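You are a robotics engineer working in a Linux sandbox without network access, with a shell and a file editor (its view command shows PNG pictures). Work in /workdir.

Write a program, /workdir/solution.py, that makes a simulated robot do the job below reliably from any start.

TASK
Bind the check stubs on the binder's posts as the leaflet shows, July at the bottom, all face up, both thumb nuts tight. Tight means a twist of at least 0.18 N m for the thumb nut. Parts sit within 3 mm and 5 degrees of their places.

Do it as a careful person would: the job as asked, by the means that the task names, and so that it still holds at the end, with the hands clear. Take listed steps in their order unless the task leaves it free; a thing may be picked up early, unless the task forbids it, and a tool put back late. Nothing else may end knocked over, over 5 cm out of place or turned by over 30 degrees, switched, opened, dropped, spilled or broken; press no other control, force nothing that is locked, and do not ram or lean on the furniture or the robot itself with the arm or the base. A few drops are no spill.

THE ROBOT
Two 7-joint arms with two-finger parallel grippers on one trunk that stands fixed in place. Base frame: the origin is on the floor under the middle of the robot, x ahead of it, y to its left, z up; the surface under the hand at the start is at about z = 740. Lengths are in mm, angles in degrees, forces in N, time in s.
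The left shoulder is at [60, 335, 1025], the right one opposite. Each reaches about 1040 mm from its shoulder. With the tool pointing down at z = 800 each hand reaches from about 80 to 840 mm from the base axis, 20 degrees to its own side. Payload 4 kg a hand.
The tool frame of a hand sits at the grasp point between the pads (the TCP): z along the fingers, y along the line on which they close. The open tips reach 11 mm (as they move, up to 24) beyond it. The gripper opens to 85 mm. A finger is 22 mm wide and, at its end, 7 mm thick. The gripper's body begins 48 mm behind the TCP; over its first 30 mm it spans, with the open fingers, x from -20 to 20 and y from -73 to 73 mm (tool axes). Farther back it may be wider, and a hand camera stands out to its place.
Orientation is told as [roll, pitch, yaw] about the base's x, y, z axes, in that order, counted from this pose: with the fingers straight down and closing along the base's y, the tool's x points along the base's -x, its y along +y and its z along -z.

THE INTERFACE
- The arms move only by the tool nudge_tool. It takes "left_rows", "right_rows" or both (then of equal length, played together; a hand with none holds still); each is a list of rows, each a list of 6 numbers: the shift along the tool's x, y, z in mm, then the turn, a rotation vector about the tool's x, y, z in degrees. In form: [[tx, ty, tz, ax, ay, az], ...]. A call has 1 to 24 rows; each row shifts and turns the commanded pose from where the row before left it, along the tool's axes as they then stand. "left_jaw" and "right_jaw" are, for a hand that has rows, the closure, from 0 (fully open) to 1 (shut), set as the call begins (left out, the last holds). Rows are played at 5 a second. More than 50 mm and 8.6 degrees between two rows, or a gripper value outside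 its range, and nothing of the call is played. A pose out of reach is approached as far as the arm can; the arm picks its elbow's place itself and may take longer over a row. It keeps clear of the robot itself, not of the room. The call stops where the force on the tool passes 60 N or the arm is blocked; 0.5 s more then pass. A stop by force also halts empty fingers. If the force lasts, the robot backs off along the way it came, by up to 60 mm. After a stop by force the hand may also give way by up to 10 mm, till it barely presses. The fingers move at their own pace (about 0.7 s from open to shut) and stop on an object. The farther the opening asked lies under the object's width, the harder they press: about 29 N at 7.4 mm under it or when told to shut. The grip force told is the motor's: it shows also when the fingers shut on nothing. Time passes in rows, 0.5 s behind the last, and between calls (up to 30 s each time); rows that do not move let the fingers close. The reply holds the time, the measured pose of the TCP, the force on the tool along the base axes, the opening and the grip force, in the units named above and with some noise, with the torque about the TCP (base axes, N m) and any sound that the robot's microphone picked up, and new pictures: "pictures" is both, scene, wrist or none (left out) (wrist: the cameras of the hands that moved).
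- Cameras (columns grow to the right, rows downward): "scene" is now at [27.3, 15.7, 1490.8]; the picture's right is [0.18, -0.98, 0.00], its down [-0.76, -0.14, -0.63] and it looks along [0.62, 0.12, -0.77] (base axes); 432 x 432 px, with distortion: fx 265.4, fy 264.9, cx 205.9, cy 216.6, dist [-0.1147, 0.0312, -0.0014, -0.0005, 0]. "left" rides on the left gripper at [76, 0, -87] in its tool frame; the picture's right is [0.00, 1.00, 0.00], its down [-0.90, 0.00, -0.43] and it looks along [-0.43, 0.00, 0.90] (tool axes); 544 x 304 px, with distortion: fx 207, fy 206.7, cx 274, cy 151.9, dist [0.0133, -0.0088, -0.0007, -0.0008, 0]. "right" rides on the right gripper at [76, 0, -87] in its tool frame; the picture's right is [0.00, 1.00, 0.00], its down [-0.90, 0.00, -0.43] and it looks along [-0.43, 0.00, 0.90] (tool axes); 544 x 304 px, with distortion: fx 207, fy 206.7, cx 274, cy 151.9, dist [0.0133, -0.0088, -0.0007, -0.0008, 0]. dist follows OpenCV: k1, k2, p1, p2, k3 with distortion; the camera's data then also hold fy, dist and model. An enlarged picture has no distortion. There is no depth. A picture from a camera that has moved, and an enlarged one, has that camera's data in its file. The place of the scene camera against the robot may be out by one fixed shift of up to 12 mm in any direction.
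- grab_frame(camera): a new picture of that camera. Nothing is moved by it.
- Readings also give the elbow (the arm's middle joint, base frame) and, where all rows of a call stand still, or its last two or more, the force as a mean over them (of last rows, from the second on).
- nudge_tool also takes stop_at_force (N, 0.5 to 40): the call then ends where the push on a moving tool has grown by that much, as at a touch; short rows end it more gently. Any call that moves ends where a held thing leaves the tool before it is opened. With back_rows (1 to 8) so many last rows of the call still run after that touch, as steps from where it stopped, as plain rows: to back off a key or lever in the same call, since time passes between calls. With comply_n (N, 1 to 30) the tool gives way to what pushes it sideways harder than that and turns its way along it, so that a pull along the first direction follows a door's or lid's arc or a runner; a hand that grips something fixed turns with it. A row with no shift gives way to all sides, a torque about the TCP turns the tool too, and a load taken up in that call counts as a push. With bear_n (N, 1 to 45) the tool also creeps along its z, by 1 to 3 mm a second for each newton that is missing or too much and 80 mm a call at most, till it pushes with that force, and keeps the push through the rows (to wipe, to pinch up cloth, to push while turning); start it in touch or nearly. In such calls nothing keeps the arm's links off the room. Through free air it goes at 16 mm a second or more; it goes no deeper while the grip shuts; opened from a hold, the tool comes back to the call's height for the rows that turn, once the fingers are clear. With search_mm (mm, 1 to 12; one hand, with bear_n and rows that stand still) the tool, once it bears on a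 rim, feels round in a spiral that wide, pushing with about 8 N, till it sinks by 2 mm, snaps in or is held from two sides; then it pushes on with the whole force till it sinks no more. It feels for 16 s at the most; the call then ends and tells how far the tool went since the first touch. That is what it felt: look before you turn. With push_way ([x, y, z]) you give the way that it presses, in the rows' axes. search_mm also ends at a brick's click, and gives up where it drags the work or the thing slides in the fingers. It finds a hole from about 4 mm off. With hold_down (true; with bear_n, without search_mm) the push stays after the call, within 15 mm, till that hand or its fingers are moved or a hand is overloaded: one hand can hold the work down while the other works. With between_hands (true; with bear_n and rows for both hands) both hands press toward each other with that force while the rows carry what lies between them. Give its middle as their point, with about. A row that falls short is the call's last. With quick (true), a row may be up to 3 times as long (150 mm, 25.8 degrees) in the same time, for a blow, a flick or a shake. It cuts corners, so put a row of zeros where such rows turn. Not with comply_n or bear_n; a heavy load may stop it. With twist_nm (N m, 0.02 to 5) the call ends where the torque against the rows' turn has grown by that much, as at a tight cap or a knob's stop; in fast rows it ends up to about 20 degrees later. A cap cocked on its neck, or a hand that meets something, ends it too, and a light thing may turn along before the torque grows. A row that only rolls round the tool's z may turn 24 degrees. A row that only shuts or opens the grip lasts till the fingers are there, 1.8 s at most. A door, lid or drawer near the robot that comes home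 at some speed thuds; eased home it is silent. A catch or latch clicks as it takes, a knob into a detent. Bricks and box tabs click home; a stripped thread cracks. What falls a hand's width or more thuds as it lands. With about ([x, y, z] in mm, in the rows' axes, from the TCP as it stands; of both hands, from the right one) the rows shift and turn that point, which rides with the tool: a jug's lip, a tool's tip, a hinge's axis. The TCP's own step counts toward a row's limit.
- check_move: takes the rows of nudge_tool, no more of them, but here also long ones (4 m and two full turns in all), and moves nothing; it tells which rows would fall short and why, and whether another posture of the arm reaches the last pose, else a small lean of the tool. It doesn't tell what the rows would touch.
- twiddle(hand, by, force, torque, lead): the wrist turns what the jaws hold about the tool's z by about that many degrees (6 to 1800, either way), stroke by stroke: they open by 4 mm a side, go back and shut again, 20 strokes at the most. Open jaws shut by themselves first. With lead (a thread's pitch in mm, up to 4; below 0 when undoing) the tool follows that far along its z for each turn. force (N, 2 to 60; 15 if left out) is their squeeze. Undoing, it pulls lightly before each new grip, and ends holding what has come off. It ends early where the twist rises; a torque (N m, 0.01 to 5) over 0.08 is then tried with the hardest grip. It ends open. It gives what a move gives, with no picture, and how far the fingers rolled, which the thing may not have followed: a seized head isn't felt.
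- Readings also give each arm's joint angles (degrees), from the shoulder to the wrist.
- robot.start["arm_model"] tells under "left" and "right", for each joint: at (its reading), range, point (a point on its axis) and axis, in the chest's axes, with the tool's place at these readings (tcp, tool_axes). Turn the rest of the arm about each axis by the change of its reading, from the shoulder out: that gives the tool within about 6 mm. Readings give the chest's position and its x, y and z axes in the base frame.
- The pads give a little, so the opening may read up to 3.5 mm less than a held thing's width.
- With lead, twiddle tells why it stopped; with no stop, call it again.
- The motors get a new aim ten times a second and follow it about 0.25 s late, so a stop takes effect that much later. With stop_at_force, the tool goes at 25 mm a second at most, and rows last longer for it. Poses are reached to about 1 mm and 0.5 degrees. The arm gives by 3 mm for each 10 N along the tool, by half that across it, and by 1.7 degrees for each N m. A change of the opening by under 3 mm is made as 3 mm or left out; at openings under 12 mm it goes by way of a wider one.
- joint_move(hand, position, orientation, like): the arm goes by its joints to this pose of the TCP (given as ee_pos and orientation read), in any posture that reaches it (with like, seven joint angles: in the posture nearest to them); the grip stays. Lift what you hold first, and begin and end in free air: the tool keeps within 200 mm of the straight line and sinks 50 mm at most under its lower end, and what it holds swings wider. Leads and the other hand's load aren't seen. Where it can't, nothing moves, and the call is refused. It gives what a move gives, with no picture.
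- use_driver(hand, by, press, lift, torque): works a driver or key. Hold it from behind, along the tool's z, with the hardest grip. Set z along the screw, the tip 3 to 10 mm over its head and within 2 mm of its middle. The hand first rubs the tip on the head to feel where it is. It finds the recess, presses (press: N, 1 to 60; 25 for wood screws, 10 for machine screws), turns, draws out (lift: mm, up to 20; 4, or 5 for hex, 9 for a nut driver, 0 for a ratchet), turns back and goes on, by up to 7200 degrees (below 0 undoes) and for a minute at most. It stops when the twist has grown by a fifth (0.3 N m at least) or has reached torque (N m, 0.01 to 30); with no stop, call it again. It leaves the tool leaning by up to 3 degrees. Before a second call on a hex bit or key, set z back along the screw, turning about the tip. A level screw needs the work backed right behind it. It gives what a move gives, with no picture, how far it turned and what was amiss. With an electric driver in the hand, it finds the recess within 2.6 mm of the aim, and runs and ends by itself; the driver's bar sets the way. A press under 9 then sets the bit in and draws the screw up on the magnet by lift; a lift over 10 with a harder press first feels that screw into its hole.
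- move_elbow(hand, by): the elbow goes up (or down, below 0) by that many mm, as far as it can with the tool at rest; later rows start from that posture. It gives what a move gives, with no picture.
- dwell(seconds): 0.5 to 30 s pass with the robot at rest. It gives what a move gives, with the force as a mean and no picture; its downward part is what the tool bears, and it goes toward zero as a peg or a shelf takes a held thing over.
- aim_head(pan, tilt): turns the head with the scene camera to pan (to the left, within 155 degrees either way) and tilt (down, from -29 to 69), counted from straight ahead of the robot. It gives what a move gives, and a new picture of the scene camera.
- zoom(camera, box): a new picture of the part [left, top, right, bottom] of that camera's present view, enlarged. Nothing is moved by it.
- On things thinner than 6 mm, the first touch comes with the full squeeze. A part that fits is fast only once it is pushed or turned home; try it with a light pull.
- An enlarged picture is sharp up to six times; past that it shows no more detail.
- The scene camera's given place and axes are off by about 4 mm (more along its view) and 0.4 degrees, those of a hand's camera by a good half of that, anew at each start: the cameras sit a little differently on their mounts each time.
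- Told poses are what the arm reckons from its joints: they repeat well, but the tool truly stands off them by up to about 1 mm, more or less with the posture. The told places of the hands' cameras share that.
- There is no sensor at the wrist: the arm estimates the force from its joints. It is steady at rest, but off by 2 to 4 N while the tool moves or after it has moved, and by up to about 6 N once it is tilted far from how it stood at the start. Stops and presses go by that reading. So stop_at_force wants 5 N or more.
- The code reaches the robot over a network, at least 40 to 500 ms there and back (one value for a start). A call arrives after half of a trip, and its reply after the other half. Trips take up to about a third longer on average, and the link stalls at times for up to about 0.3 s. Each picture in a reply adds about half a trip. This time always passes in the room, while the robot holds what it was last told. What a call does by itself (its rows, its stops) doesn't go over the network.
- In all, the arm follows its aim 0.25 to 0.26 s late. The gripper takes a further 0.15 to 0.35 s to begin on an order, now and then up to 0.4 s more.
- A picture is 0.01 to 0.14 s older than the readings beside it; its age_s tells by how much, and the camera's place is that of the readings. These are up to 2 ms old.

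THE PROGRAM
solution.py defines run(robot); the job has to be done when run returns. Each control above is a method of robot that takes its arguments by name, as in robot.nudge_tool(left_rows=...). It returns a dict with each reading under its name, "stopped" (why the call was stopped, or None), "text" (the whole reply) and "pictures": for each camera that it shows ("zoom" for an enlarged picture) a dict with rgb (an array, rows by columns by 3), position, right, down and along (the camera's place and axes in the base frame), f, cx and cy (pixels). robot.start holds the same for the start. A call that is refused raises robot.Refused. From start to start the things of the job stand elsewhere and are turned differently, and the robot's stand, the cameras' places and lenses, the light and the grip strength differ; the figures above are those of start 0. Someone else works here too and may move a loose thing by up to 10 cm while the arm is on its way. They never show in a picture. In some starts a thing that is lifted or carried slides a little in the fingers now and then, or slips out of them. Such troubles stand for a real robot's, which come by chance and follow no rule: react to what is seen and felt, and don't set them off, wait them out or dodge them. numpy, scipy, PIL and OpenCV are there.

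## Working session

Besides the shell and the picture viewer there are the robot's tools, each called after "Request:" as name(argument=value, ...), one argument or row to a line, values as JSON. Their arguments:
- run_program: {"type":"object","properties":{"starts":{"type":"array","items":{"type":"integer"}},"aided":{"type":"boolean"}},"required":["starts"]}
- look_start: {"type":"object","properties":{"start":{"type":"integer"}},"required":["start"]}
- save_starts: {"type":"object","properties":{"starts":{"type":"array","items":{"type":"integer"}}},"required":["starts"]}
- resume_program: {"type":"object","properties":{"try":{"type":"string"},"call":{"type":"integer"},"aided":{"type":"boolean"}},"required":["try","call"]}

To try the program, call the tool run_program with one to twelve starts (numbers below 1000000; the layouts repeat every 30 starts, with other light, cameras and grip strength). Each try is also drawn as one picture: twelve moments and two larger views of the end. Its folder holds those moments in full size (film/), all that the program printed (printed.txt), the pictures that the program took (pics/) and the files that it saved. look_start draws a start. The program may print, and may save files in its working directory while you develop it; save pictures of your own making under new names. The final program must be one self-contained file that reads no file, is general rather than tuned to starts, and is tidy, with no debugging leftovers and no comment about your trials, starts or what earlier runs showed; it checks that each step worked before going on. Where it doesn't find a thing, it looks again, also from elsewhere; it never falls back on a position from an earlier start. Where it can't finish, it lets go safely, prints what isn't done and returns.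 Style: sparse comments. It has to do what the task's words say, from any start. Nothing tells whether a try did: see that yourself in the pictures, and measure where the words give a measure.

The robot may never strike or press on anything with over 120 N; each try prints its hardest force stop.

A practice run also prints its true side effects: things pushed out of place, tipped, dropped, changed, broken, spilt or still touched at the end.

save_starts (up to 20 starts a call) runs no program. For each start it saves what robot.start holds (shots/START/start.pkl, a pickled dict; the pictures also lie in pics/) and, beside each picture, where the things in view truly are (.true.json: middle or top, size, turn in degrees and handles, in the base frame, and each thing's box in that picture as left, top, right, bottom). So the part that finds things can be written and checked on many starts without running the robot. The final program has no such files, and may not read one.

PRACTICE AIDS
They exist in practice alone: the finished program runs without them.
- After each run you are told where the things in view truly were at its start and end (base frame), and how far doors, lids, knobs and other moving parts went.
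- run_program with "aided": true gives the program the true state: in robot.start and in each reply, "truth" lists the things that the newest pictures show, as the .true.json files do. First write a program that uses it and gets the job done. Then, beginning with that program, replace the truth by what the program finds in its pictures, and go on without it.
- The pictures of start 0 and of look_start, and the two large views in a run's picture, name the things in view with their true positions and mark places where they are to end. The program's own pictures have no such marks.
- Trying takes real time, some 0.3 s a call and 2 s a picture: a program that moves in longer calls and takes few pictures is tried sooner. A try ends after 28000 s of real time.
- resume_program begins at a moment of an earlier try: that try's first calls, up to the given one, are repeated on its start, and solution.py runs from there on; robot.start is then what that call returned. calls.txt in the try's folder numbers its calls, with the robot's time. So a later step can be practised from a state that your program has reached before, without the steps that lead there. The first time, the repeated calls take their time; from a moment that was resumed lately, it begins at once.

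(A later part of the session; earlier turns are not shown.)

```bash
cd /workdir && wc -l src/*.py && cat src/50_job.py
```

```text
   90 src/10_geom.py
    3 src/15_dbg.py
  276 src/20_view.py
  156 src/30_things.py
  310 src/35_survey.py
  175 src/40_hand.py
  870 src/50_job.py
 1880 total
# ---------------------------------------------------------------- the job

CRUISE = POST_TOP + 50
LOW = TABLE + 65
BERTH = 170.0
STEEP = 24.0
NUT_DOWN = POST_TOP + 1
MEETING = shift(430, 0, 935)
JIGGLES = ((0, 0, 0), (0, 0.6, 0), (0, -0.6, 0), (0.6, 0, 0), (-0.6, 0, 0))
TRIES = 24
POOR, FAIR, FIRM = range(3)


class Trouble(Exception):
    """A step did not work."""


class Missing(Trouble):
    """A thing is not to be seen from anywhere."""


def backed(part, tool, by):
    """A pose on the way to a grip: along the tool for a sheet, straight over a ring."""
    return tool @ shift(z=-by) if isinstance(part, Sheet) else shift(z=by) @ tool


class Job:
    def __init__(self, robot):
        self.robot = robot
        readings = dict(robot.start)
        self.hands = [Hand(robot, readings, name) for name in ("left", "right")]
        self.sheets = make_sheets()
        self.washers, self.nuts = make_rings()
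        self.done, self.lifted, self.tight = [], set(), set()
        self.spots, self.bad_grips, self.tried, self.failures = {}, [], [], 0
        self.stack = Stack()
        self.binder = self.leaflet = None
        self.scene_shift = np.eye(4)

    # Moving about

    def detour(self, pose):
        """A point in front of the leaflet, for a pose beside it."""
        back = apply(inv(self.leaflet), pose[:3, 3])[1] + 60
        return [shift(*self.leaflet[:3, 1] * -back) @ pose] if back > 20 and pose[2, 3] < 1050 else []

    def travel(self, hand, goal, opening=None, height=CRUISE):
        for other in self.hands:
            if other is not hand and apart(other.aim, other.rest) > 5 and goal is not hand.rest:
                self.travel(other, other.rest)
        rise, over = hand.raised(hand.aim, height), hand.raised(goal, height)
        way = self.detour(rise) + self.detour(over) if apart(rise, over) > 60 else []
        stopped = hand.move(rise, *way, over, hand.leaned(goal), opening=opening)
        if stopped:
            raise Trouble(stopped)

    def carry(self, hand, goal):
        """Brings a part to the goal, low over the table except near the binder."""
        route = np.linspace(hand.aim[:2, 3], goal[:2, 3])
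        near = np.flatnonzero(np.linalg.norm(route - self.face()[:2, 3], axis=1) < BERTH)
        if len(near) and near[0] > 0:
            self.travel(hand, shift(*route[near[0] - 1] - goal[:2, 3], LOW - goal[2, 3]) @ goal, height=LOW)
        self.travel(hand, goal, height=CRUISE if len(near) else LOW)

    def park(self):
        for hand in self.hands:
            if apart(hand.aim, hand.rest) > 5:
                self.travel(hand, hand.rest)

    def unwind(self, hand):
        """Brings an arm that has run into the end of a joint back to its usual posture."""
        with suppress(Trouble):
            self.travel(hand, shift(*hand.rest[:3, 3] - hand.aim[:3, 3]) @ hand.aim, height=CRUISE + 80)
        hand.home()

    def nearest(self, pose):
        return min(self.hands, key=lambda hand: apart(hand.shoulder, pose))

    def overhead(self, hand, pose, height):
        """A tool pose over a sheet's pose, the way round that suits the wrist."""
        tools = [level(*pose[:2, 3], height, yaw_of(pose) + flip) @ DOWN for flip in (0, 180)]
        return min(tools, key=lambda tool: abs(hand.winding(tool) - 175))

    # Looking over the table

    def head_view(self):
        self.park()
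        whole = View(self.robot.aim_head(pan=0, tilt=52)["pictures"]["scene"])
        view = self.shifted(View(panorama(self.robot, "scene", whole, REGION, 900)))
        self.leaflet = find_leaflet(view)
        return view

    def shifted(self, view):
        return View(view.picture, inv(view.told) @ self.scene_shift @ view.told)

    def overviews(self):
        """Views of the whole table, each with whether it is the head's."""
        yield self.head_view(), True
        stands = [(hand, level(540, 250 * hand.side, 1050, yaw * hand.side) @ DOWN)
                  for hand in self.hands for yaw in (90, -90)]
        if self.binder is not None:
            hand = self.nearest(self.binder)
            stands.insert(0, (hand, level(*self.face()[:2, 3], 1010, 180) @ DOWN))
        for hand, stand in stands:
            self.travel(hand, stand)
            yield View(panorama(self.robot, hand.name, hand.look(), REGION, 380), hand.fix), False
            self.park()

    def survey(self, view, from_head):
        """Notes where the loose parts seem to be; returns further places worth a look for each ring."""
        face = self.face()
        homes = np.array([sheet.home[:2, 3] for sheet in self.sheets if sheet.home is not None])

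        def is_free(pose):
            x, y = view.cast(face, apply(inv(face), pose[:3, 3]))
            return not behind_leaflet(view, self.leaflet, pose[:3, 3]) and (abs(x) > 60 or abs(y) > 27)

        def onto_stack(pose, height):
            plane = shift(z=height - face[2, 3]) @ face
            x, y = view.cast(plane, apply(inv(plane), pose[:3, 3]))
            return level(*apply(plane, (x, y, 0)), yaw_of(pose)) if abs(x) < 60 and abs(y) < 30 else pose

        def is_near(pose):
            if len(homes) < len(self.sheets) - 1:
                return True
            return (pose[:2, 3] > homes.min(0) - (110, 150)).all() and (pose[:2, 3] < homes.max(0) + (300, 150)).all()

        sheets, hunches = [sheet for sheet in self.sheets if sheet not in self.done], {}
        for sheet, match in zip(sheets, find_sheets(view, sheets, is_free) if sheets else []):
            spots = [] if match is None else [match]
            if from_head and sheet.tint is not None:
                spots = [onto_stack(patch, POST_TOP) for patch in find_patches(view, self.leaflet, sheet)[:3]] + spots
            elif from_head and spots:
                sheet.tint = colour_at(view, match, sheet.face)
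                sheet.home = level(*match[:2, 3], BAR_TOP, yaw_of(match))
            if sheet in self.lifted:
                spots = [pose for pose in find_slanted(view, sheet)[:2] if tilt_of(pose) > STEEP] + spots
            self.spots[sheet] = distinct(pose for pose in spots if is_near(pose) and self.is_borne(sheet, pose))
        for rings in (self.washers, self.nuts) if not sheets else ():
            ring = rings[0]
            circles = [pair for pair in find_rings(view, ring, shift(z=2) @ AREA, AREA_HALF) if is_free(pair[0])]
            circles = sorted(circles + find_rings(view, ring, face, (62, 26)), key=second, reverse=True)
            patches = [(onto_stack(patch, face[2, 3] + ring.thick), 0)
                       for patch in find_patches(view, self.leaflet, ring)]
            found = [(pose, score) for pose, score in circles + patches if self.is_loose(ring, pose) and is_near(pose)]
            spots = distinct(pose for pose, score in found if score > 0.56)
            hunches.update(dict.fromkeys(rings, distinct(map(first, found))[len(spots):][:3]))
            self.spots.update(dict.fromkeys(rings, spots[:3]))
            note(self, "rings", [(p[:3, 3], s) for p, s in found][:4])  # DBG
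        note(self, "survey", [len(v) for v in self.spots.values()], view=view)  # DBG
        return hunches

    def is_borne(self, part, pose, doubt=0.0):
        """Whether a part at this pose is at a height where something can bear it."""
        top = POST_TOP + 25 if apart(pose, self.face()) < 130 else TABLE + 70
        return TABLE - 3 - doubt < apply(pose, (0, 0, -part.thick / 2))[2] < top + doubt

    def is_loose(self, part, pose):
        """Whether the pose is not that of a part already put on."""
        if isinstance(part, Sheet):
            return apart(pose, self.face()) > 8 or pose[2, 3] > self.stack.height + 6 or tilt_of(pose) > 8
        return all(apart(pose, self.binder @ shift(post)) > 12
                   for post, other in self.stack.rings.items() if other.thick >= part.thick)

    def guesses(self, part):
        """Places to look for a part: from the last survey, then from new ones."""
        hunches, views = [], self.overviews()
        while True:
            while self.spots.get(part):
                yield self.spots[part].pop(0)
            yield from hunches
            view = next(views, None)
            if view is None:
                return
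            hunches = self.survey(*view).get(part, [])

    # Measuring the binder

    def face(self):
        return self.binder @ self.stack.to_face()

    def confirm_binder(self, sight, *stacks):
        """Looks for the binder with sight(): where it last was, else wherever it seems to be now."""
        last = self.binder
        if last is not None and sight():
            return
        for view, _ in self.overviews():
            for stack in (self.stack, *stacks):
                self.binder = find_binder(view, self.leaflet, stack)
                if self.binder is not None and sight():
                    return
                self.binder = last
        raise Missing("the binder is not to be seen")

    def sight_binder(self, hand):
        """Finds the binder by its top layer; the hand is empty."""
        face = self.face()
        self.travel(hand, self.overhead(hand, face, max(CRUISE, self.stack.height + 95)))
        view = hand.look(corners(face, self.stack.top.half, 35))
        turns = np.arange(-20, 21, 2)
        pose, _ = search(view, face, self.stack.outline(), 32, 1.0, np.r_[turns, turns + 180])
        pose, quality = fit([(view, self.stack.top_edges())], pose, FLAT, (2, 1, 0.6))
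        note(self, "sight", pose, 0, quality, view=view, show=[(pose, self.stack.top.outline)])  # DBG
        if quality > 0.5:
            self.binder = pose @ inv(self.stack.to_face())
        return quality > 0.5

    def sight_posts(self, hand, posts=POSTS, reach=7, leeway=1.5):
        """Measures the tips of the posts; returns the sightings, or None."""
        sights = []
        for x in posts:
            tip = self.binder @ shift(x)
            view = hand.look(np.r_[corners(tip, (3, 3), reach), corners(tip @ shift(z=-12), (3, 3), reach)])
            tip, quality = find_tip(view, tip, reach)
            note(self, "tip", tip, quality, view=view, show=[(tip, post_outline(view, tip))], quiet=quality > 0.6)  # DBG
            if quality < 0.45:
                return None
            sights.append((view, x, tip[:3, 3]))
        if len(posts) == 1:
            self.binder = level(*sights[0][2], yaw_of(self.binder)) @ shift(-posts[0])
            return sights
        a, b = sights[0][2], sights[1][2]
        if abs(np.linalg.norm(b - a) - 2 * POST_X) > leeway:
            return None
        self.binder = level(*(a + b) / 2, np.degrees(np.arctan2(*(b - a)[1::-1])))
        return sights

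    def calibrate(self, hand, needed):
        """Finds how the hand's camera sits on its mount, from the posts seen from several sides."""
        self.confirm_binder(lambda: self.sight_binder(hand))
        sights = []
        for winding, lift in ((70, 35), (160, 70), (250, 35), (160, 35)):
            if hand.move(hand.leaned(hand.upright(*self.binder[:2, 3], POST_TOP + lift, winding) @ shift(-25))):
                return False
            sights += self.sight_posts(hand, reach=12, leeway=6.0) or []

        def errors(guess):
            binder = level(*guess[6:8], POST_TOP, guess[8])
            misses = [(view.project(apply(binder, (x, 0, 0)), view.told @ twist(guess[:6])) - view.project(tip))
                      * view.grain(tip) / 0.1 for view, x, tip in sights]
            return np.concatenate(misses + [guess[:3] / 2, guess[3:6] / 0.25])

        best = least_squares(errors, [0] * 6 + [*self.binder[:2, 3], yaw_of(self.binder)], loss="soft_l1")
        note(self, "calib", best.x, len(sights), np.abs(best.fun).max() / 10)  # DBG
        good = (np.abs(best.fun[:-6]).reshape(-1, 2) < 7).all(1)
        if good.sum() >= 5:
            hand.fix = twist(best.x[:6])
            self.binder = level(*best.x[6:8], POST_TOP, best.x[8])
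        return good.sum() >= needed

    # Taking a part

    def sheet_grips(self, hand, sheet, pose):
        """Grips across a sheet. A thin one off its bars is pinched with a corner of the pads."""
        steep = tilt_of(pose) > STEEP
        off_bars = tilt_of(pose) > 3 or abs(pose[2, 3] - BAR_TOP - 3) > 6
        corner = sheet.thin and not steep and (off_bars or self.failures > 0)
        roll = np.degrees(np.arctan2(pose[2, 1], pose[2, 2]))
        ignored = roll - np.clip(roll - sheet.thin * np.clip(roll, -12, 12), -35, 35)
        pose = pose @ turn(x=-ignored) @ shift(z=-sheet.half[1] * abs(np.sin(np.radians(ignored))))
        pitches = (0, -18, 18, -35, 35) if steep else (-15, 15) if corner else (0,)
        for flip, aside, pitch in product((0, 180), (0, -15, 15, -30, 30, -45, 45), pitches):
            tips = level(aside, 0, 3 * corner - sheet.depth, flip) @ DOWN @ turn(y=pitch)
            grip = tips @ shift(z=-tip_reach(sheet.width))
            tool = hand.leaned(pose @ grip)
            winding = max(abs(hand.winding(end) - 175) for end in ((tool,) if steep else (tool, self.binder @ grip)))
            cost = winding / 160 + max(0, winding - 165) + abs(aside) / 45 + 0.4 * (abs(aside) > 20)
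            if steep or corner:
                cost += (tilt_of(tool) / 35) ** 2 + max(pitch / 120, -pitch / 40) + tilt_of(inv(tool) @ pose @ grip) / 5
            yield cost, tool

    def ring_grips(self, hand, ring, pose):
        """Grips across a ring, leaning only about the line on which the jaws close."""
        on_edge = tilt_of(pose) > ON_EDGE
        ways = []
        for pitch in (0, 6, -6, 10, -10, 14, -14, 18, -18, 22, -22, 27, -27, 33, -33, 40, -40):
            for aside in (0, -3, 3, -5.5, 5.5):
                middle = aside + np.clip(pitch / 2.5, -5, 5)
                depth = ring.depth - ring.thick / 2 - 11 * abs(np.sin(np.radians(pitch)))
                if abs(middle) < 7:
                    ways.append((abs(aside) / 100 + abs(pitch) / 80,
                                 shift(middle, 0, depth) @ turn(y=pitch) @ shift(z=-tip_reach(ring.width))))
        for winding in range(15, 341, 5):
            upright = hand.upright(*apply(pose, (0, 0, -ring.thick / 2)), winding)
            x, y, z = pose[:3, 2] @ upright[:3, :3]
            square = upright if on_edge else upright @ turn(y=np.degrees(np.arctan(x / z)))
            for cost, way in ways if abs(y) < 0.2 else ():
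                if hand.reaches(shift(z=8) @ square @ way):
                    yield cost + abs(winding - 170) / 3000 + 3 * abs(y) + 0.3 * (on_edge and x < 0), square @ way

    def room(self, points):
        """At least how far points are from the stack and the leaflet."""
        return min(self.stack.gap(apply(inv(self.binder), points)).min(), leaflet_gap(self.leaflet, points).min() - 8)

    def crowding(self, tool, opening):
        """Grows from 0 as the gripper's body comes near the stack, the leaflet or what lies on the table."""
< truncated lines 305-577 >
...{part.name} slipped out")
        sheet = isinstance(part, Sheet)
        last = hand.load
        view = hand.look(corners(last, part.half, reach + 2))
        pitches = (-12, -8, -5, -2.5, 0, 2.5, 5, 8, 12) if sheet else (0,)
        slid = [last @ shift(z=sink) @ turn(y=pitch) for sink in (-4, -2, 0, 2) for pitch in pitches]
        fits = []
        for poses in ([last], slid):
            pose, _ = best_match(view, poses, part.flanks, (reach, 3) if sheet else reach, part.res / 2)
            fits.append(fit([(view, part.flanks)], pose, (3, 3, 3, 0, 3, 2) if sheet else (3, 3, 3, 2, 2, 0),
                            (3, 1.5, 0.8, 0.5, 0.3, 0.3)))
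            if fits[0][1] > 0.8:
                break
        pose, quality = max(fits, key=second)
        note(self, "held", untwist(inv(last) @ pose), [q for _, q in fits], view=view, show=[(pose, part.flanks)])  # DBG
        if quality < 0.55:
            raise Trouble(f"the {part.name} sits badly in the jaws")
        hand.hold = inv(hand.pose) @ flatten(pose, 2.0 if sheet else 4.0)
        return np.abs(apply(hand.load, part.holes[:, 0]) - apply(last, part.holes[:, 0])).max()

    def seat(self, hand, part, post):
        """The part's pose on the binder, with its underside level with the posts' tips."""
        if isinstance(part, Sheet):
            return shift(0, -HOLE_Y, part.thick)

        def cost(seat):
            tool = self.binder @ seat @ inv(hand.hold)
            winding = hand.winding(tool)
            return (tilt_of(inv(tool) @ hand.leaned(tool)) + abs(winding - hand.winding(hand.aim)) / 100
                    + max(0, abs(winding - 175) - 155))

        return min((level(post, 0, part.thick, spin) for spin in range(0, 360, 10)), key=cost)

    def deliver(self, hand, part, post):
        """Threads the held part on its post or posts, lowers it and lets go."""
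        sheet = isinstance(part, Sheet)
        seat = self.seat(hand, part, post)

        def tool(lift, aside=(0, 0, 0)):
            place = self.binder @ shift(*aside) @ shift(z=lift) @ seat
            return hand.leaned(place @ inv(hand.hold), place @ shift(z=-part.thick))

        def sight_posts():
            self.carry(hand, shift(*self.binder[:3, 1] * -45 * sheet) @ tool(32) @ shift(-35))
            return self.sight_posts(hand) if sheet else self.sight_posts(hand, (post,))

        for _ in range(3):
            self.confirm_binder(sight_posts)
            self.sight_held(hand, part, 9)
            hand.move(tool(15), tool(5), speed=80)
            self.sight_held(hand, part, 4)
            holes = part.holes[:, 0]
            miss = np.abs(apply(hand.load, holes) - apply(self.binder @ seat, holes))[:, :2].max()
            note(self, "miss", miss)  # DBG
            if miss > 1.0:
                hand.move(tool(3), speed=25)
            hand.move(tool(-5), speed=10, stop_at_force=7)
            moved = self.sight_held(hand, part, 4)
            depth = POST_TOP + part.thick - hand.load[2, 3]
            note(self, "enter", moved, depth, untwist(inv(self.binder @ seat) @ hand.load), hand.read("force"))  # DBG
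            if moved < 2.0 and depth > 2.5:
                break
            hand.move(tool(12), speed=50)
        else:
            raise Trouble(f"the {part.name} does not go on")
        if part in self.nuts:
            hand.move(tool(-11), speed=6, stop_at_force=6)
        else:
            self.lower(hand, part, tool)
        note(self, "low", hand.load[2, 3] - self.stack.level_of(part), hand.read("force"), hand.read("opening"), hand.readings["stopped"])  # DBG
        hand.set_jaws(part.gape)

    def lower(self, hand, part, tool):
        """Lowers a threaded part to just over the stack, jiggling it where it catches under the thread."""
        low = self.stack.height - POST_TOP + 1 + max(0, part.depth - part.thick)
        for aside in JIGGLES:
            lift = hand.load[2, 3] - part.thick - POST_TOP
            if lift < low + 3 or not hand.holds(part):
                return
            if any(aside):
                note(self, "caught", lift, aside, untwist(inv(tool(lift)) @ hand.pose))  # DBG
                hand.move(tool(min(lift + 3, -4), aside), speed=25)
            hand.move(tool(low, aside), speed=25, stop_at_force=8)

    def lies_right(self, hand, part, post, enough):
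        """Whether the part is seen where it belongs."""
        sheet = isinstance(part, Sheet)
        if sheet:
            place = self.face() @ shift(z=part.thick)
            self.travel(hand, self.overhead(hand, place, CRUISE) @ shift(-15), part.gape)
        else:
            place = self.binder @ shift(post, 0, self.stack.level_of(part) - POST_TOP)
            self.travel(hand, hand.upright(*place[:2, 3], CRUISE, hand.winding(hand.aim)), part.gape)
        view = hand.look(corners(place, part.half, 12))
        slack = (2, 2, 2, 0, 0, 2) if sheet else (2, 2, 0, 0, 0, 0)
        pose, quality = fit([(view, part.border)], place, slack, (1.5, 1, 0.6, 0.5) if sheet else (3, 2, 1, 0.6))
        off = np.abs(untwist(inv(place) @ pose))
        colour = colour_at(view, pose, part.face)  # DBG
        note(self, "seated", off, quality, colour, colour_gap(colour, part.colour), colour_gap(colour, self.stack.top.colour), view=view, show=[(pose, part.border)])  # DBG
        colours = np.array([colour_at(view, pose, margin) for margin in part.margins])
        below = self.stack.top
        covered = below is Base or (colour_gap(colours, part.colour) < colour_gap(colours, below.colour)).all()
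        return covered and quality > enough and (off < (2.5, 2.5, 3.5, 1, 1, 2.5)).all()

    def is_seated(self, hand, part, post, pressed=False):
        """Checks the part's place, allowing for a binder that has moved."""
        # The last sheets lie where the thread ends, and can hang there almost level.
        enough = 0.55 if pressed else 0.86 if part in self.sheets[-2:] else 0.76

        def sight():
            if post is not None:
                return self.sight_binder(hand)
            self.travel(hand, self.overhead(hand, self.face(), CRUISE) @ shift(-15))
            return self.sight_posts(hand)

        if self.lies_right(hand, part, post, enough):
            return True
        last = self.binder
        with suppress(Missing):
            self.confirm_binder(sight, self.stack.plus(part, post))
        return np.abs(untwist(inv(last) @ self.binder)).max() > 0.7 and self.lies_right(hand, part, post, enough)

    def press(self, hand, part, post):
        """Pushes a part that hangs on the posts down with the fingertips; returns whether they got down."""
        if isinstance(part, Sheet):
            opening, tool = 0.0, self.overhead(hand, self.binder @ shift(0, 2), POST_TOP)
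        else:
            opening, tool = 10.0, hand.upright(*apply(self.binder, (post, 0, 0)), hand.winding(hand.aim))
        down = self.stack.level_of(part) + tip_reach(opening)
        self.travel(hand, shift(z=45) @ tool, opening)
        hand.move(hand.leaned(shift(z=down - 1 - POST_TOP) @ tool), speed=20, stop_at_force=10)
        note(self, "press", hand.pose[2, 3] - down, hand.read("force"))  # DBG
        if 2 < hand.pose[2, 3] - down < 12:
            hand.move(*(shift(*jiggle) @ hand.aim for jiggle in 3 * np.array(JIGGLES)[::-1]), speed=8, bear_n=5)
            note(self, "press2", hand.pose[2, 3] - down, hand.read("force"))  # DBG
        left = hand.pose[2, 3] - down
        hand.move(hand.raised(hand.aim, CRUISE))
        return left < 2

    def try_mounting(self, part, post):
        for needed in (FIRM, FIRM, FAIR, FAIR, FAIR):
            hand, grip, face_up = self.fetch(part)
            if grip >= needed and face_up:
                break
            self.set_down(self.turn_over(hand, part) if grip >= needed else hand, part)
        else:
            raise Trouble(f"no good grip on the {part.name}")
        self.deliver(hand, part, post)
        if not self.is_seated(hand, part, post):
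            if not (self.press(hand, part, post) and self.is_seated(hand, part, post, pressed=True)):
                raise Trouble(f"the {part.name} is not in place")

    def mount(self, part, post=None):
        self.bad_grips, self.tried, self.failures, searches = [], [], 0, 0
        for _ in range(TRIES):
            try:
                self.try_mounting(part, post)
                break
            except Trouble as trouble:
                print(f"Trying again: {trouble}")
                note(self, "TROUBLE", truth=part, scene=True)  # DBG
                searches += isinstance(trouble, Missing)
                self.let_go(part)
                with suppress(Trouble):
                    if self.is_seated(self.nearest(self.binder), part, post):
                        break
                if searches == 2:
                    raise
        else:
            raise Trouble(f"the {part.name} could not be put on")
        self.done.append(part)
        self.stack = self.stack.plus(part, post)

    # The thumb nuts

    def sight_nut(self, hand, post):
        """Finds the binder anew and returns how high the nut's face is."""
        nut = self.nuts[0]
        self.confirm_binder(lambda: self.sight_binder(hand))
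        place = self.binder @ shift(post, 0, 4)
        sights = []
        for height, back in ((CRUISE, 35), (CRUISE - 10, 0)):
            self.travel(hand, hand.upright(*place[:2, 3], height, 165) @ shift(-back), nut.gape)
            view = hand.look(corners(place, nut.half, 10))
            sights.append((view, search(view, place, nut.outline, 8, 0.3)[0]))
        pose = level(*crossing(sights), yaw_of(place))
        pose, quality = fit([(view, nut.outline) for view, _ in sights], pose, (5, 5, 5, 0, 0, 0), (1.5, 1, 0.6, 0.4))
        note(self, "nut", untwist(inv(place) @ pose), pose[2, 3], quality, view=view, show=[(pose, nut.outline)])  # DBG
        if quality < 0.5 or apart(pose, place) > 4:
            raise Trouble("the thumb nut is not on its post")
        self.binder = shift(*(pose[:2, 3] - place[:2, 3])) @ self.binder
        return pose[2, 3]

    def stroke(self, hand, post, by, face):
        """Turns a nut while pressing the binder on the table; returns the twist and how far the jaws sank."""
        nut = self.nuts[0]
        wound = winding = hand.winding(hand.aim)
        while not 20 <= winding - by * hand.side <= 330:
            winding += 45 * hand.side
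        if winding != wound:
            hand.roll((wound - winding) * hand.side, 23.5)
        centre = apply(self.binder, (post, 0, 0))[:2]
        tool = hand.upright(*centre, face + 14, winding)
        for _ in range(4):
            if hand.move(tool):
                raise Trouble("the hand cannot get at the thumb nut")
            if apart(hand.pose, tool) < 0.9 and abs(hand.pose[2, 3] - tool[2, 3]) < 1.5:
                break
        hand.play([STILL] * 4, 0.0)
        if not hand.holds(nut):
            raise Trouble("no grip on the thumb nut")
        push, before = float(np.clip(0.38 * hand.read("gripper_force"), 6, 13)), hand.pose[2, 3]
        hand.roll(by, 23.5 if by > 60 else 7, bear_n=push)
        held, sunk = hand.read("moment")[2], before - hand.pose[2, 3]
        a = (hand.read("force")[2], hand.read("opening"), hand.read("gripper_force"))  # DBG
        hand.play([STILL] * 2, nut.gape + 1)
        hand.aim = hand.upright(*centre, hand.pose[2, 3] - push / 2, winding - by * hand.side)
        note(self, "stroke", by, face, held - hand.read("moment")[2], sunk, a, hand.readings['stopped'])  # DBG
        return held - hand.read("moment")[2], sunk

    def screw_down(self, hand, post):
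        """Screws a nut on in ever shorter strokes; returns whether it has come to a firm stop."""
        left = 360 * max(0.0, self.sight_nut(hand, post) - NUT_DOWN)
        self.travel(hand, hand.upright(*apply(self.binder, (post, 0, 40)), 175 + 135 * hand.side))
        torque, signs = 0.0, int(post in self.tight)
        for _ in range(30):
            if signs or left < 700 and torque > 0.2:
                by = 8
            elif left < 150 or torque > 0.09:
                by = 27
            else:
                by = 90 if left < 550 else 270
            torque, sunk = self.stroke(hand, post, by, NUT_DOWN + np.clip(left / 360, 0, 6))
            left -= by
            if left < 700:
                signs += int(torque >= 0.25) + int(sunk > 1.2 + by / 100)
            if signs >= 2 and torque >= 0.25 or signs >= 4 and torque >= 0.21:
                return True
        return False

    def tighten(self, post):
        hand = self.nearest(self.binder @ shift(post))
        for _ in range(4):
            try:
                if self.screw_down(hand, post) and self.sight_nut(hand, post) < NUT_DOWN + 1.8:
                    self.tight.add(post)
                    return
            except Trouble as trouble:
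                print(f"Trying again: {trouble}")
                hand.set_jaws(self.nuts[0].gape)
            self.tight.discard(post)
        raise Trouble("a thumb nut does not get tight")

    # The whole

    def prepare(self):
        for hand in self.hands:
            hand.home()
        view = self.head_view()
        self.binder = seen = find_binder(view, self.leaflet, self.stack)
        for hand in self.hands:
            if not any(self.calibrate(hand, needed) for needed in (8, 8, 7, 6)):
                raise Trouble("the posts are not to be seen")
        if seen is not None and apart(seen, self.binder) < 28:
            self.scene_shift = shift(*(self.binder[:2, 3] - seen[:2, 3]))
            self.leaflet = self.scene_shift @ self.leaflet
        self.survey(self.shifted(view), True)
        note(self, "scene", self.scene_shift[:2, 3], truth=Base)  # DBG

    def run(self):
        self.prepare()
        for sheet in self.sheets:
            self.mount(sheet)
        self.survey(self.head_view(), True)
        for rings in (self.washers, self.nuts):
            for ring, post in zip(rings, POSTS):
                self.mount(ring, post)
        for post in POSTS + POSTS[:1]:
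            self.tighten(post)
        self.park()

    def give_up(self, reason):
        print(f"Stopped: {reason}")
        for part in self.sheets + self.washers + self.nuts:
            if part not in self.done:
                print(f"Not done: putting on the {part.name}")
        for _ in set(POSTS) - self.tight:
            print("Not done: tightening a thumb nut")
        with suppress(Trouble, self.robot.Refused):
            for part in self.sheets + self.washers + self.nuts:
                if any(hand.holds(part) for hand in self.hands) and part not in self.done:
                    self.let_go(part)
            if self.leaflet is not None:
                self.park()


def run(robot):
    job = Job(robot)
    try:
        job.run()
    except Exception as trouble:
        job.give_up(trouble)
```

```bash
cd /workdir && sed -n 300,580p src/50_job.py
```

```text
        return max(0, 4 - room) / 4 + max(0, TABLE + 25 - points[body[:, 2] < -40, 2].min()) / 10

    def best_grip(self, hand, part, pose, clutter=None):
        """The tool pose that takes the part best, or None."""
        tips = fingertips(part.gape)
        grips = (self.sheet_grips if isinstance(part, Sheet) else self.ring_grips)(hand, part, pose)
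        best = (np.inf, None)
        for cost, tool in sorted(grips, key=first):
            if cost > best[0]:
                break
            sight = np.linspace(pose[:3, 3], apply(shift(z=40) @ tool @ hand.mount, (0, 0, 0)), 20)[4:]
            cost += self.crowding(tool, part.gape) + max(0, 14 - self.room(sight)) / 25
            cost += sum(closeness(tool, bad, 5) for bad in self.bad_grips if abs(tool[:3, 1] @ bad[:3, 1]) > 0.96)
            if clutter:
                cost += hindrance(clutter(apply(tool, tips))) + abs(wrap(yaw_of(tool) - yaw_of(hand.aim))) / 1500
            best = min(best, (cost, tool), key=first)
        return best[1]

    def is_wanted(self, view, part, pose):
        """Whether the thing at pose is this part, and loose."""
        if not (self.is_borne(part, pose, 25) and self.is_loose(part, pose)):
            return False
        if isinstance(part, Ring):
            return True
        colour = colour_at(view, pose, part.face)
        gaps = {other: colour_gap(colour, other.colour) for other in self.sheets if other not in self.done}
        note(self, "colour", colour, gaps[part], min(gaps.values()))  # DBG
        return gaps[part] < min(0.5, min(gaps.values()) + 0.12)

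    def clutter(self, view, part, pose):
        return find_clutter(view, part, pose, [corners(sheet.home, sheet.half, -5) for sheet in self.sheets
                                               if sheet.home is not None and sheet not in self.lifted | {part}])

    def is_clear(self, tool, opening):
        return self.crowding(tool, opening) < 1.25

    def viewpoint(self, hand, part, tool, lifts, backs):
        """The first pose over a grip that is clear of the stack and the leaflet, or None."""
        if tool is None:
            return None
        stands = (hand.leaned(backed(part, tool, lift) @ shift(-back)) for lift in lifts for back in backs)
        return next((stand for stand in stands if self.is_clear(shift(z=-8) @ stand, part.gape + 10)), None)

    def inspect(self, hand, part, guess):
        """Measures a part from two places; returns its pose and a grip for it, or None."""
        sheet = isinstance(part, Sheet)
        stand = self.viewpoint(hand, part, self.best_grip(hand, part, guess), (110, 140, 170),
                               (0, 25, -25) if sheet else (35, 15, -10, -35))
        if stand is None:
            return None
        self.travel(hand, stand, part.gape)
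        far = hand.look(corners(guess, part.half, 35))
        rough = locate([far], part, guess, 34)
        if rough is not None and not self.is_wanted(far, part, rough):
            rough = locate([far], part, guess, 10)
        note(self, "far " + part.name, rough, view=far, show=[(guess, part.outline) if rough is None else (rough, part.edges(far, rough))])  # DBG
        if rough is None or not self.is_wanted(far, part, rough):
            return None
        pose = upper_side(part, flatten(rough, 3 if sheet else 18))
        clutter = self.clutter(far, part, pose)
        stand = self.viewpoint(hand, part, self.best_grip(hand, part, pose, clutter), (40, 60, 80, 100, 120), (0,))
        if stand is None:
            return None
        self.travel(hand, stand, height=max(hand.aim[2, 3], CRUISE))
        near = hand.look(corners(pose, part.half, 14))
        pose = locate([far, near], part, rough, 10)
        note(self, "near", pose, view=near, show=[] if pose is None else [(pose, part.edges(near, pose))], truth=part)  # DBG
        if pose is None or not (self.is_borne(part, pose) and self.is_loose(part, pose)):
            return None
        pose = flatten(pose, 3 if sheet else 8)
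        if sheet and not is_printed(near, pose) and not is_printed(far, pose):
            pose = other_side(part, pose)
        return pose, self.best_grip(hand, part, upper_side(part, pose), clutter)

    def rubs(self, hand, part, pose):
        """Ways to slide a part with the shut fingertips pressed on it, as (cost, tool, directions, run-up)."""
        points = apply(pose, grid(0.4 * part.half[0], 0.4 * part.half[1], 0.4 * part.half[1]))
        tools = (hand.leaned(hand.upright(*point, winding) @ turn(y=pitch)) @ shift(z=-tip_reach(0.0))
                 for point in points for winding in range(25, 326, 15) for pitch in (0, -12, 12))
        tool = min(tools, key=lambda tool: self.crowding(tool, 0.0) + apart(tool, pose) / 60
                   + abs(hand.winding(tool) - 175) / 1000)
        cost = 0.3 + min(1.5, tilt_of(pose) / 8) + max(0, tilt_of(pose) - 45) / 5 + 4 * part.thin
        yield cost, tool, circle(1.0, count=36)[:, 0], 0.0

    def pushes(self, hand, sheet, pose, clutter):
        """Ways to push a sheet by an edge, or to swing it by an end."""
        heading = yaw_of(pose @ turn(z=90) if abs(pose[2, 1]) > abs(pose[2, 0]) else pose)
        for angle, aside, spin in product(range(0, 360, 90), (0, -62, 62), range(0, 360, 90)):
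            frame = level(*pose[:2, 3], 0, heading + angle) @ shift(aside)
            points = apply(inv(frame) @ pose, sheet.box)
            _, y, z = points[np.abs(points[:, 0]) < 9].T
            if len(y):
                height = z[y < y.min() + 10].max() - 6
                tool = hand.leaned(frame @ level(0, y.min() - 15, height, spin) @ DOWN) @ shift(z=-tip_reach(0.0))
                cost = hindrance(clutter(apply(tool, fingertips(0.0)))) * np.clip((TABLE + 28 - height) / 14, 0, 1)
                cost += abs(aside) / 150 + max(0, abs(hand.winding(tool) - 175) - 160)
                yield cost, tool, [frame[:3, 1]], 10.0

    def slide(self, hand, part, pose, grip):
        """Slides a part to where the jaws have room for it."""
        self.travel(hand, hand.raised(hand.aim, CRUISE + 30))
        clutter = self.clutter(hand.look(), part, pose)
        rim, tips = apply(pose, part.border[::3, 0]), fingertips(part.gape + 6)
        grip = shift(*pose[:2, 3] - grip[:2, 3]) @ grip

        def cost(way):
            price, tool, step, _ = way
            swept = rim + np.linspace(0, 1, 30)[:, None, None] * step
            moved = shift(*step) @ grip
            return (price + min(3, self.crowding(moved, part.gape + 14) / 2) + hindrance(clutter(apply(moved, tips)))
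                    + 12 * (clutter(swept).max(0) ** 2).mean()
                    + max(0, min(0, self.room(rim)) - self.room(swept.reshape(-1, 3)))
                    + 2 * max(self.crowding(shift(*share * step) @ tool, 0.0) for share in (0, 0.5, 1))
                    + sum(closeness(moved, then) + 2 * closeness(pose, then) * max(0, unit(step) @ along) ** 6
                          for then, along in self.tried)
                    + np.linalg.norm(step) / 150 + max(0, 300 - moved[0, 3]) / 10)

        ways = list(self.rubs(hand, part, pose))
        if isinstance(part, Sheet):
            ways += self.pushes(hand, part, pose, clutter)
        _, tool, step, gap = way = min(((price, tool, length * along, gap) for price, tool, alongs, gap in ways
                                        for along in alongs for length in (15, 25, 40, 55, 75, 100)), key=cost)
        note(self, "drag", pose, step, cost(way), tool, gap, self.is_clear(tool, 0.0), view=hand.look(), show=[(shift(*step) @ pose, part.border), (tool @ shift(z=24), rectangle(11, 7))])  # DBG
        if self.is_clear(tool, 0.0):
            self.travel(hand, hand.raised(tool, CRUISE), 0.0)
            hand.move(shift(z=-2 if gap else -15) @ tool, speed=25, stop_at_force=5)
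            short = hand.pose[2, 3] - tool[2, 3]
            if gap and short < 7:
                hand.move(hand.leaned(shift(*step + gap * unit(step)) @ hand.pose), speed=25, stop_at_force=10)
            elif not gap and abs(short) < 12:
                hand.move(hand.leaned(shift(*step) @ hand.aim), speed=25, bear_n=6)
            note(self, "slid", short, hand.pose, hand.read("force"), hand.readings["stopped"])  # DBG
        self.tried.append((pose, unit(step)))
        self.failures = 0
        self.spots[part][:0] = distinct([level(*pose[:3, 3] + 0.7 * step, yaw_of(pose)), pose])

    def grasp(self, hand, part, tool):
        """Feels down beside the part and shuts the jaws on it; returns how far the floor kept them short."""
        longer = tip_reach(part.width) - tip_reach(part.gape)
        doubt = 0.0 if isinstance(part, Sheet) else 3.0
        if hand.move(hand.leaned(backed(part, tool, part.depth + 8)), speed=60, stop_at_force=12):
            raise Trouble(f"the way to the {part.name} is blocked")
        hand.move(shift(z=-longer - 1.5 - doubt) @ tool, speed=12, stop_at_force=6)
        short = hand.pose[2, 3] + longer - tool[2, 3]
        note(self, "down", short, hand.read("force"), hand.readings["stopped"])  # DBG
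        if short > part.leeway:
            raise Trouble(f"the way to the {part.name} is blocked")
        clearance = 0.3 if part.thick > 3 else -0.7 - 5 * abs(tool[2, 1])
        hand.move(shift(z=max(-doubt, short + clearance)) @ tool, speed=25)
        hand.set_jaws(part.squeeze)
        note(self, "shut", hand.read("opening"), hand.read("gripper_force"), hand.read("force"))  # DBG
        if not hand.holds(part):
            raise Trouble(f"no grip on the {part.name}")
        return short

    def fetch(self, part):
        """Finds a part and lifts it; returns the hand, how good its grip is and whether the part is face up."""
        sheet = isinstance(part, Sheet)
        for guess in self.guesses(part):
            hand = self.nearest(guess)
            pose, tool = self.inspect(hand, part, guess) or (None, None)
            if tool is None:
                continue
            if self.failures >= 2 or not self.is_clear(tool, part.gape) or sheet and abs(pose[2, 1]) > 0.6:
                self.slide(hand, part, upper_side(part, pose), tool)
                raise Trouble(f"there was no room to take the {part.name}")
            if sheet and part.home is not None and apart(part.home, pose) < 12 and part not in self.lifted:
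                part.home = level(*pose[:2, 3], BAR_TOP, yaw_of(pose))
            self.lifted.add(part)
            self.spots[part].insert(0, upper_side(part, pose) if sheet else level(*pose[:3, 3]))
            self.bad_grips.append(tool)
            self.failures += 1
            short = self.grasp(hand, part, tool)
            hand.hold = inv(hand.pose) @ upper_side(part, pose)
            if hand.move(hand.leaned(shift(z=20) @ hand.aim), speed=60) or not hand.holds(part):
                raise Trouble(f"the {part.name} slipped out")
            self.spots[part].pop(0)
            self.bad_grips, self.tried, self.failures = [], [], 0
            return hand, self.judge(hand, part, pose, short), pose[2, 2] > 0
        raise Missing(f"the {part.name} is not to be seen")

    def judge(self, hand, part, pose, short):
        """How good a new grip is. A part that was leaning is readied for being laid down."""
        sheet = isinstance(part, Sheet)
        if not sheet and tilt_of(pose) > ON_EDGE:
            # Laid down leaning, a ring that stood on its edge falls flat.
            hand.hold = shift(z=tip_reach(part.width) - 5) @ turn(y=-57) @ DOWN @ shift(z=part.thick / 2)
            return POOR
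        if sheet and tilt_of(pose) > STEEP:
            lifted = shift(z=CRUISE + 20 - hand.load[2, 3]) @ hand.load
            way = [hand.leaned(place @ inv(hand.hold)) for place in (lifted, flatten(lifted, 90))]
            stopped = hand.move(*way, speed=100)
            if stopped:
                raise Trouble(stopped)
            return POOR
        pinched = short > 3 or abs(pose[2, 1]) > 0.07 or tilt_of(hand.hold) > 12
        askew = (part.thin and pinched) if sheet else tilt_of(pose) > 4
        return FAIR if askew or abs(inv(hand.hold)[0, 3]) > 22 else FIRM

    def turn_over(self, hand, part):
        """Passes the held part to the other hand, which takes it from behind; returns that hand."""
        sheet = isinstance(part, Sheet)
        other = self.hands[hand is self.hands[0]]
        grip = inv(hand.hold)
        self.travel(hand, hand.upright(*MEETING[:3, 3] + (0, 120 * hand.side, 0), 180 + 30))
        if hand.move(MEETING @ turn(x=-90 * hand.side) @ turn(z=180 - yaw_of(grip)) @ grip) or not hand.holds(part):
            raise Trouble(f"the {part.name} slipped out")
        back = other_side(part, hand.load)
        aside, depth = (np.copysign(30, grip[0, 3]), part.depth) if sheet else (0, 7)
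        tools = [back @ level(aside, 0, -depth, spin) @ DOWN @ shift(z=-tip_reach(part.width))
                 for spin in ((0, 180) if sheet else (90 - yaw_of(grip), 270 - yaw_of(grip)))]
        tool = max(tools, key=lambda tool: tool[0 if sheet else 2, 0])
        if other.move(tool @ shift(z=-60), opening=part.width + 20) or other.move(tool, speed=25, stop_at_force=10):
            other.move(tool @ shift(z=-60))
            raise Trouble(f"the other hand does not get at the {part.name}")
        other.set_jaws(part.squeeze)
        note(self, "handed", other.read("opening"), other.read("force"), hand.read("opening"), hand.read("force"), view=View(self.robot.grab_frame(camera="scene")["pictures"]["scene"]))  # DBG
        giver, taker = (hand, other) if other.holds(part) else (other, hand)
        giver.set_jaws(part.width + 20)
        giver.move(giver.aim @ shift(z=-60), giver.rest)
        other.hold = inv(other.pose) @ back
        taker.move(taker.upright(*MEETING[:3, 3] + (0, 120 * taker.side, 0), 180 + 30))
        if not other.holds(part):
            raise Trouble(f"the other hand did not get the {part.name}")
        return other

    def set_down(self, hand, part):
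        """Lays the held part down: a ring between free bars, a sheet on them or, if need be, on a bundle."""
        sheet = isinstance(part, Sheet)
        places = []
        for other in self.sheets:
            free = other is part or other in self.done
            if other.home is not None and (free or sheet and not part.thin and not other.thin):
                height = part.thick + (other.thick * (not free) if sheet else -8)
                places += [shift(-6 * free) @ other.home @ level(0, 0, height, spin)
                           for spin in range(0, 360, 180 if sheet else 15)]
        grip = inv(hand.hold)

        def cost(place):
            tool = place @ grip
            return (apart(tool, hand.aim) + abs(hand.winding(tool) - hand.winding(hand.aim)) / 4
                    + 1000 * (not hand.reaches(tool) or abs(hand.winding(tool) - 175) > 160)
                    + 300 * self.crowding(tool, part.gape) + 40 * place[2, 3])

        place = min(places, key=cost)
        self.carry(hand, shift(z=30) @ place @ grip)
        hand.move(hand.leaned(shift(z=0.5) @ place @ grip), speed=20, stop_at_force=8)
        hand.set_jaws(part.gape)
        self.spots[part].insert(0, place)
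        note(self, "set down", place, hand.pose, hand.read("force"))  # DBG

    def let_go(self, part):
        """Frees the jaws and lifts them clear."""
        for hand in self.hands:
            if hand.holds(part) and hand.load[2, 3] > TABLE + 30:
                with suppress(Trouble):
                    self.set_down(hand, part)
            if apart(hand.aim, hand.rest) > 5:
                if hand.read("gripper_force") > 3 and hand.read("opening") > 3:
                    hand.set_jaws(part.gape)
                hand.move(hand.raised(hand.aim, CRUISE))
            if hand.stuck:
                self.unwind(hand)

    # Putting a part on the posts

    def sight_held(self, hand, part, reach):
        """Measures how the part sits in the jaws; returns how far its holes have moved in them."""
        if not hand.holds(part):
            raise Trouble(f"the {part.name} slipped out")
        sheet = isinstance(part, Sheet)
        last = hand.load
        view = hand.look(corners(last, part.half, reach + 2))
        pitches = (-12, -8, -5, -2.5, 0, 2.5, 5, 8, 12) if sheet else (0,)
        slid = [last @ shift(z=sink) @ turn(y=pitch) for sink in (-4, -2, 0, 2) for pitch in pitches]
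        fits = []
        for poses in ([last], slid):
            pose, _ = best_match(view, poses, part.flanks, (reach, 3) if sheet else reach, part.res / 2)
            fits.append(fit([(view, part.flanks)], pose, (3, 3, 3, 0, 3, 2) if sheet else (3, 3, 3, 2, 2, 0),
                            (3, 1.5, 0.8, 0.5, 0.3, 0.3)))
            if fits[0][1] > 0.8:
```

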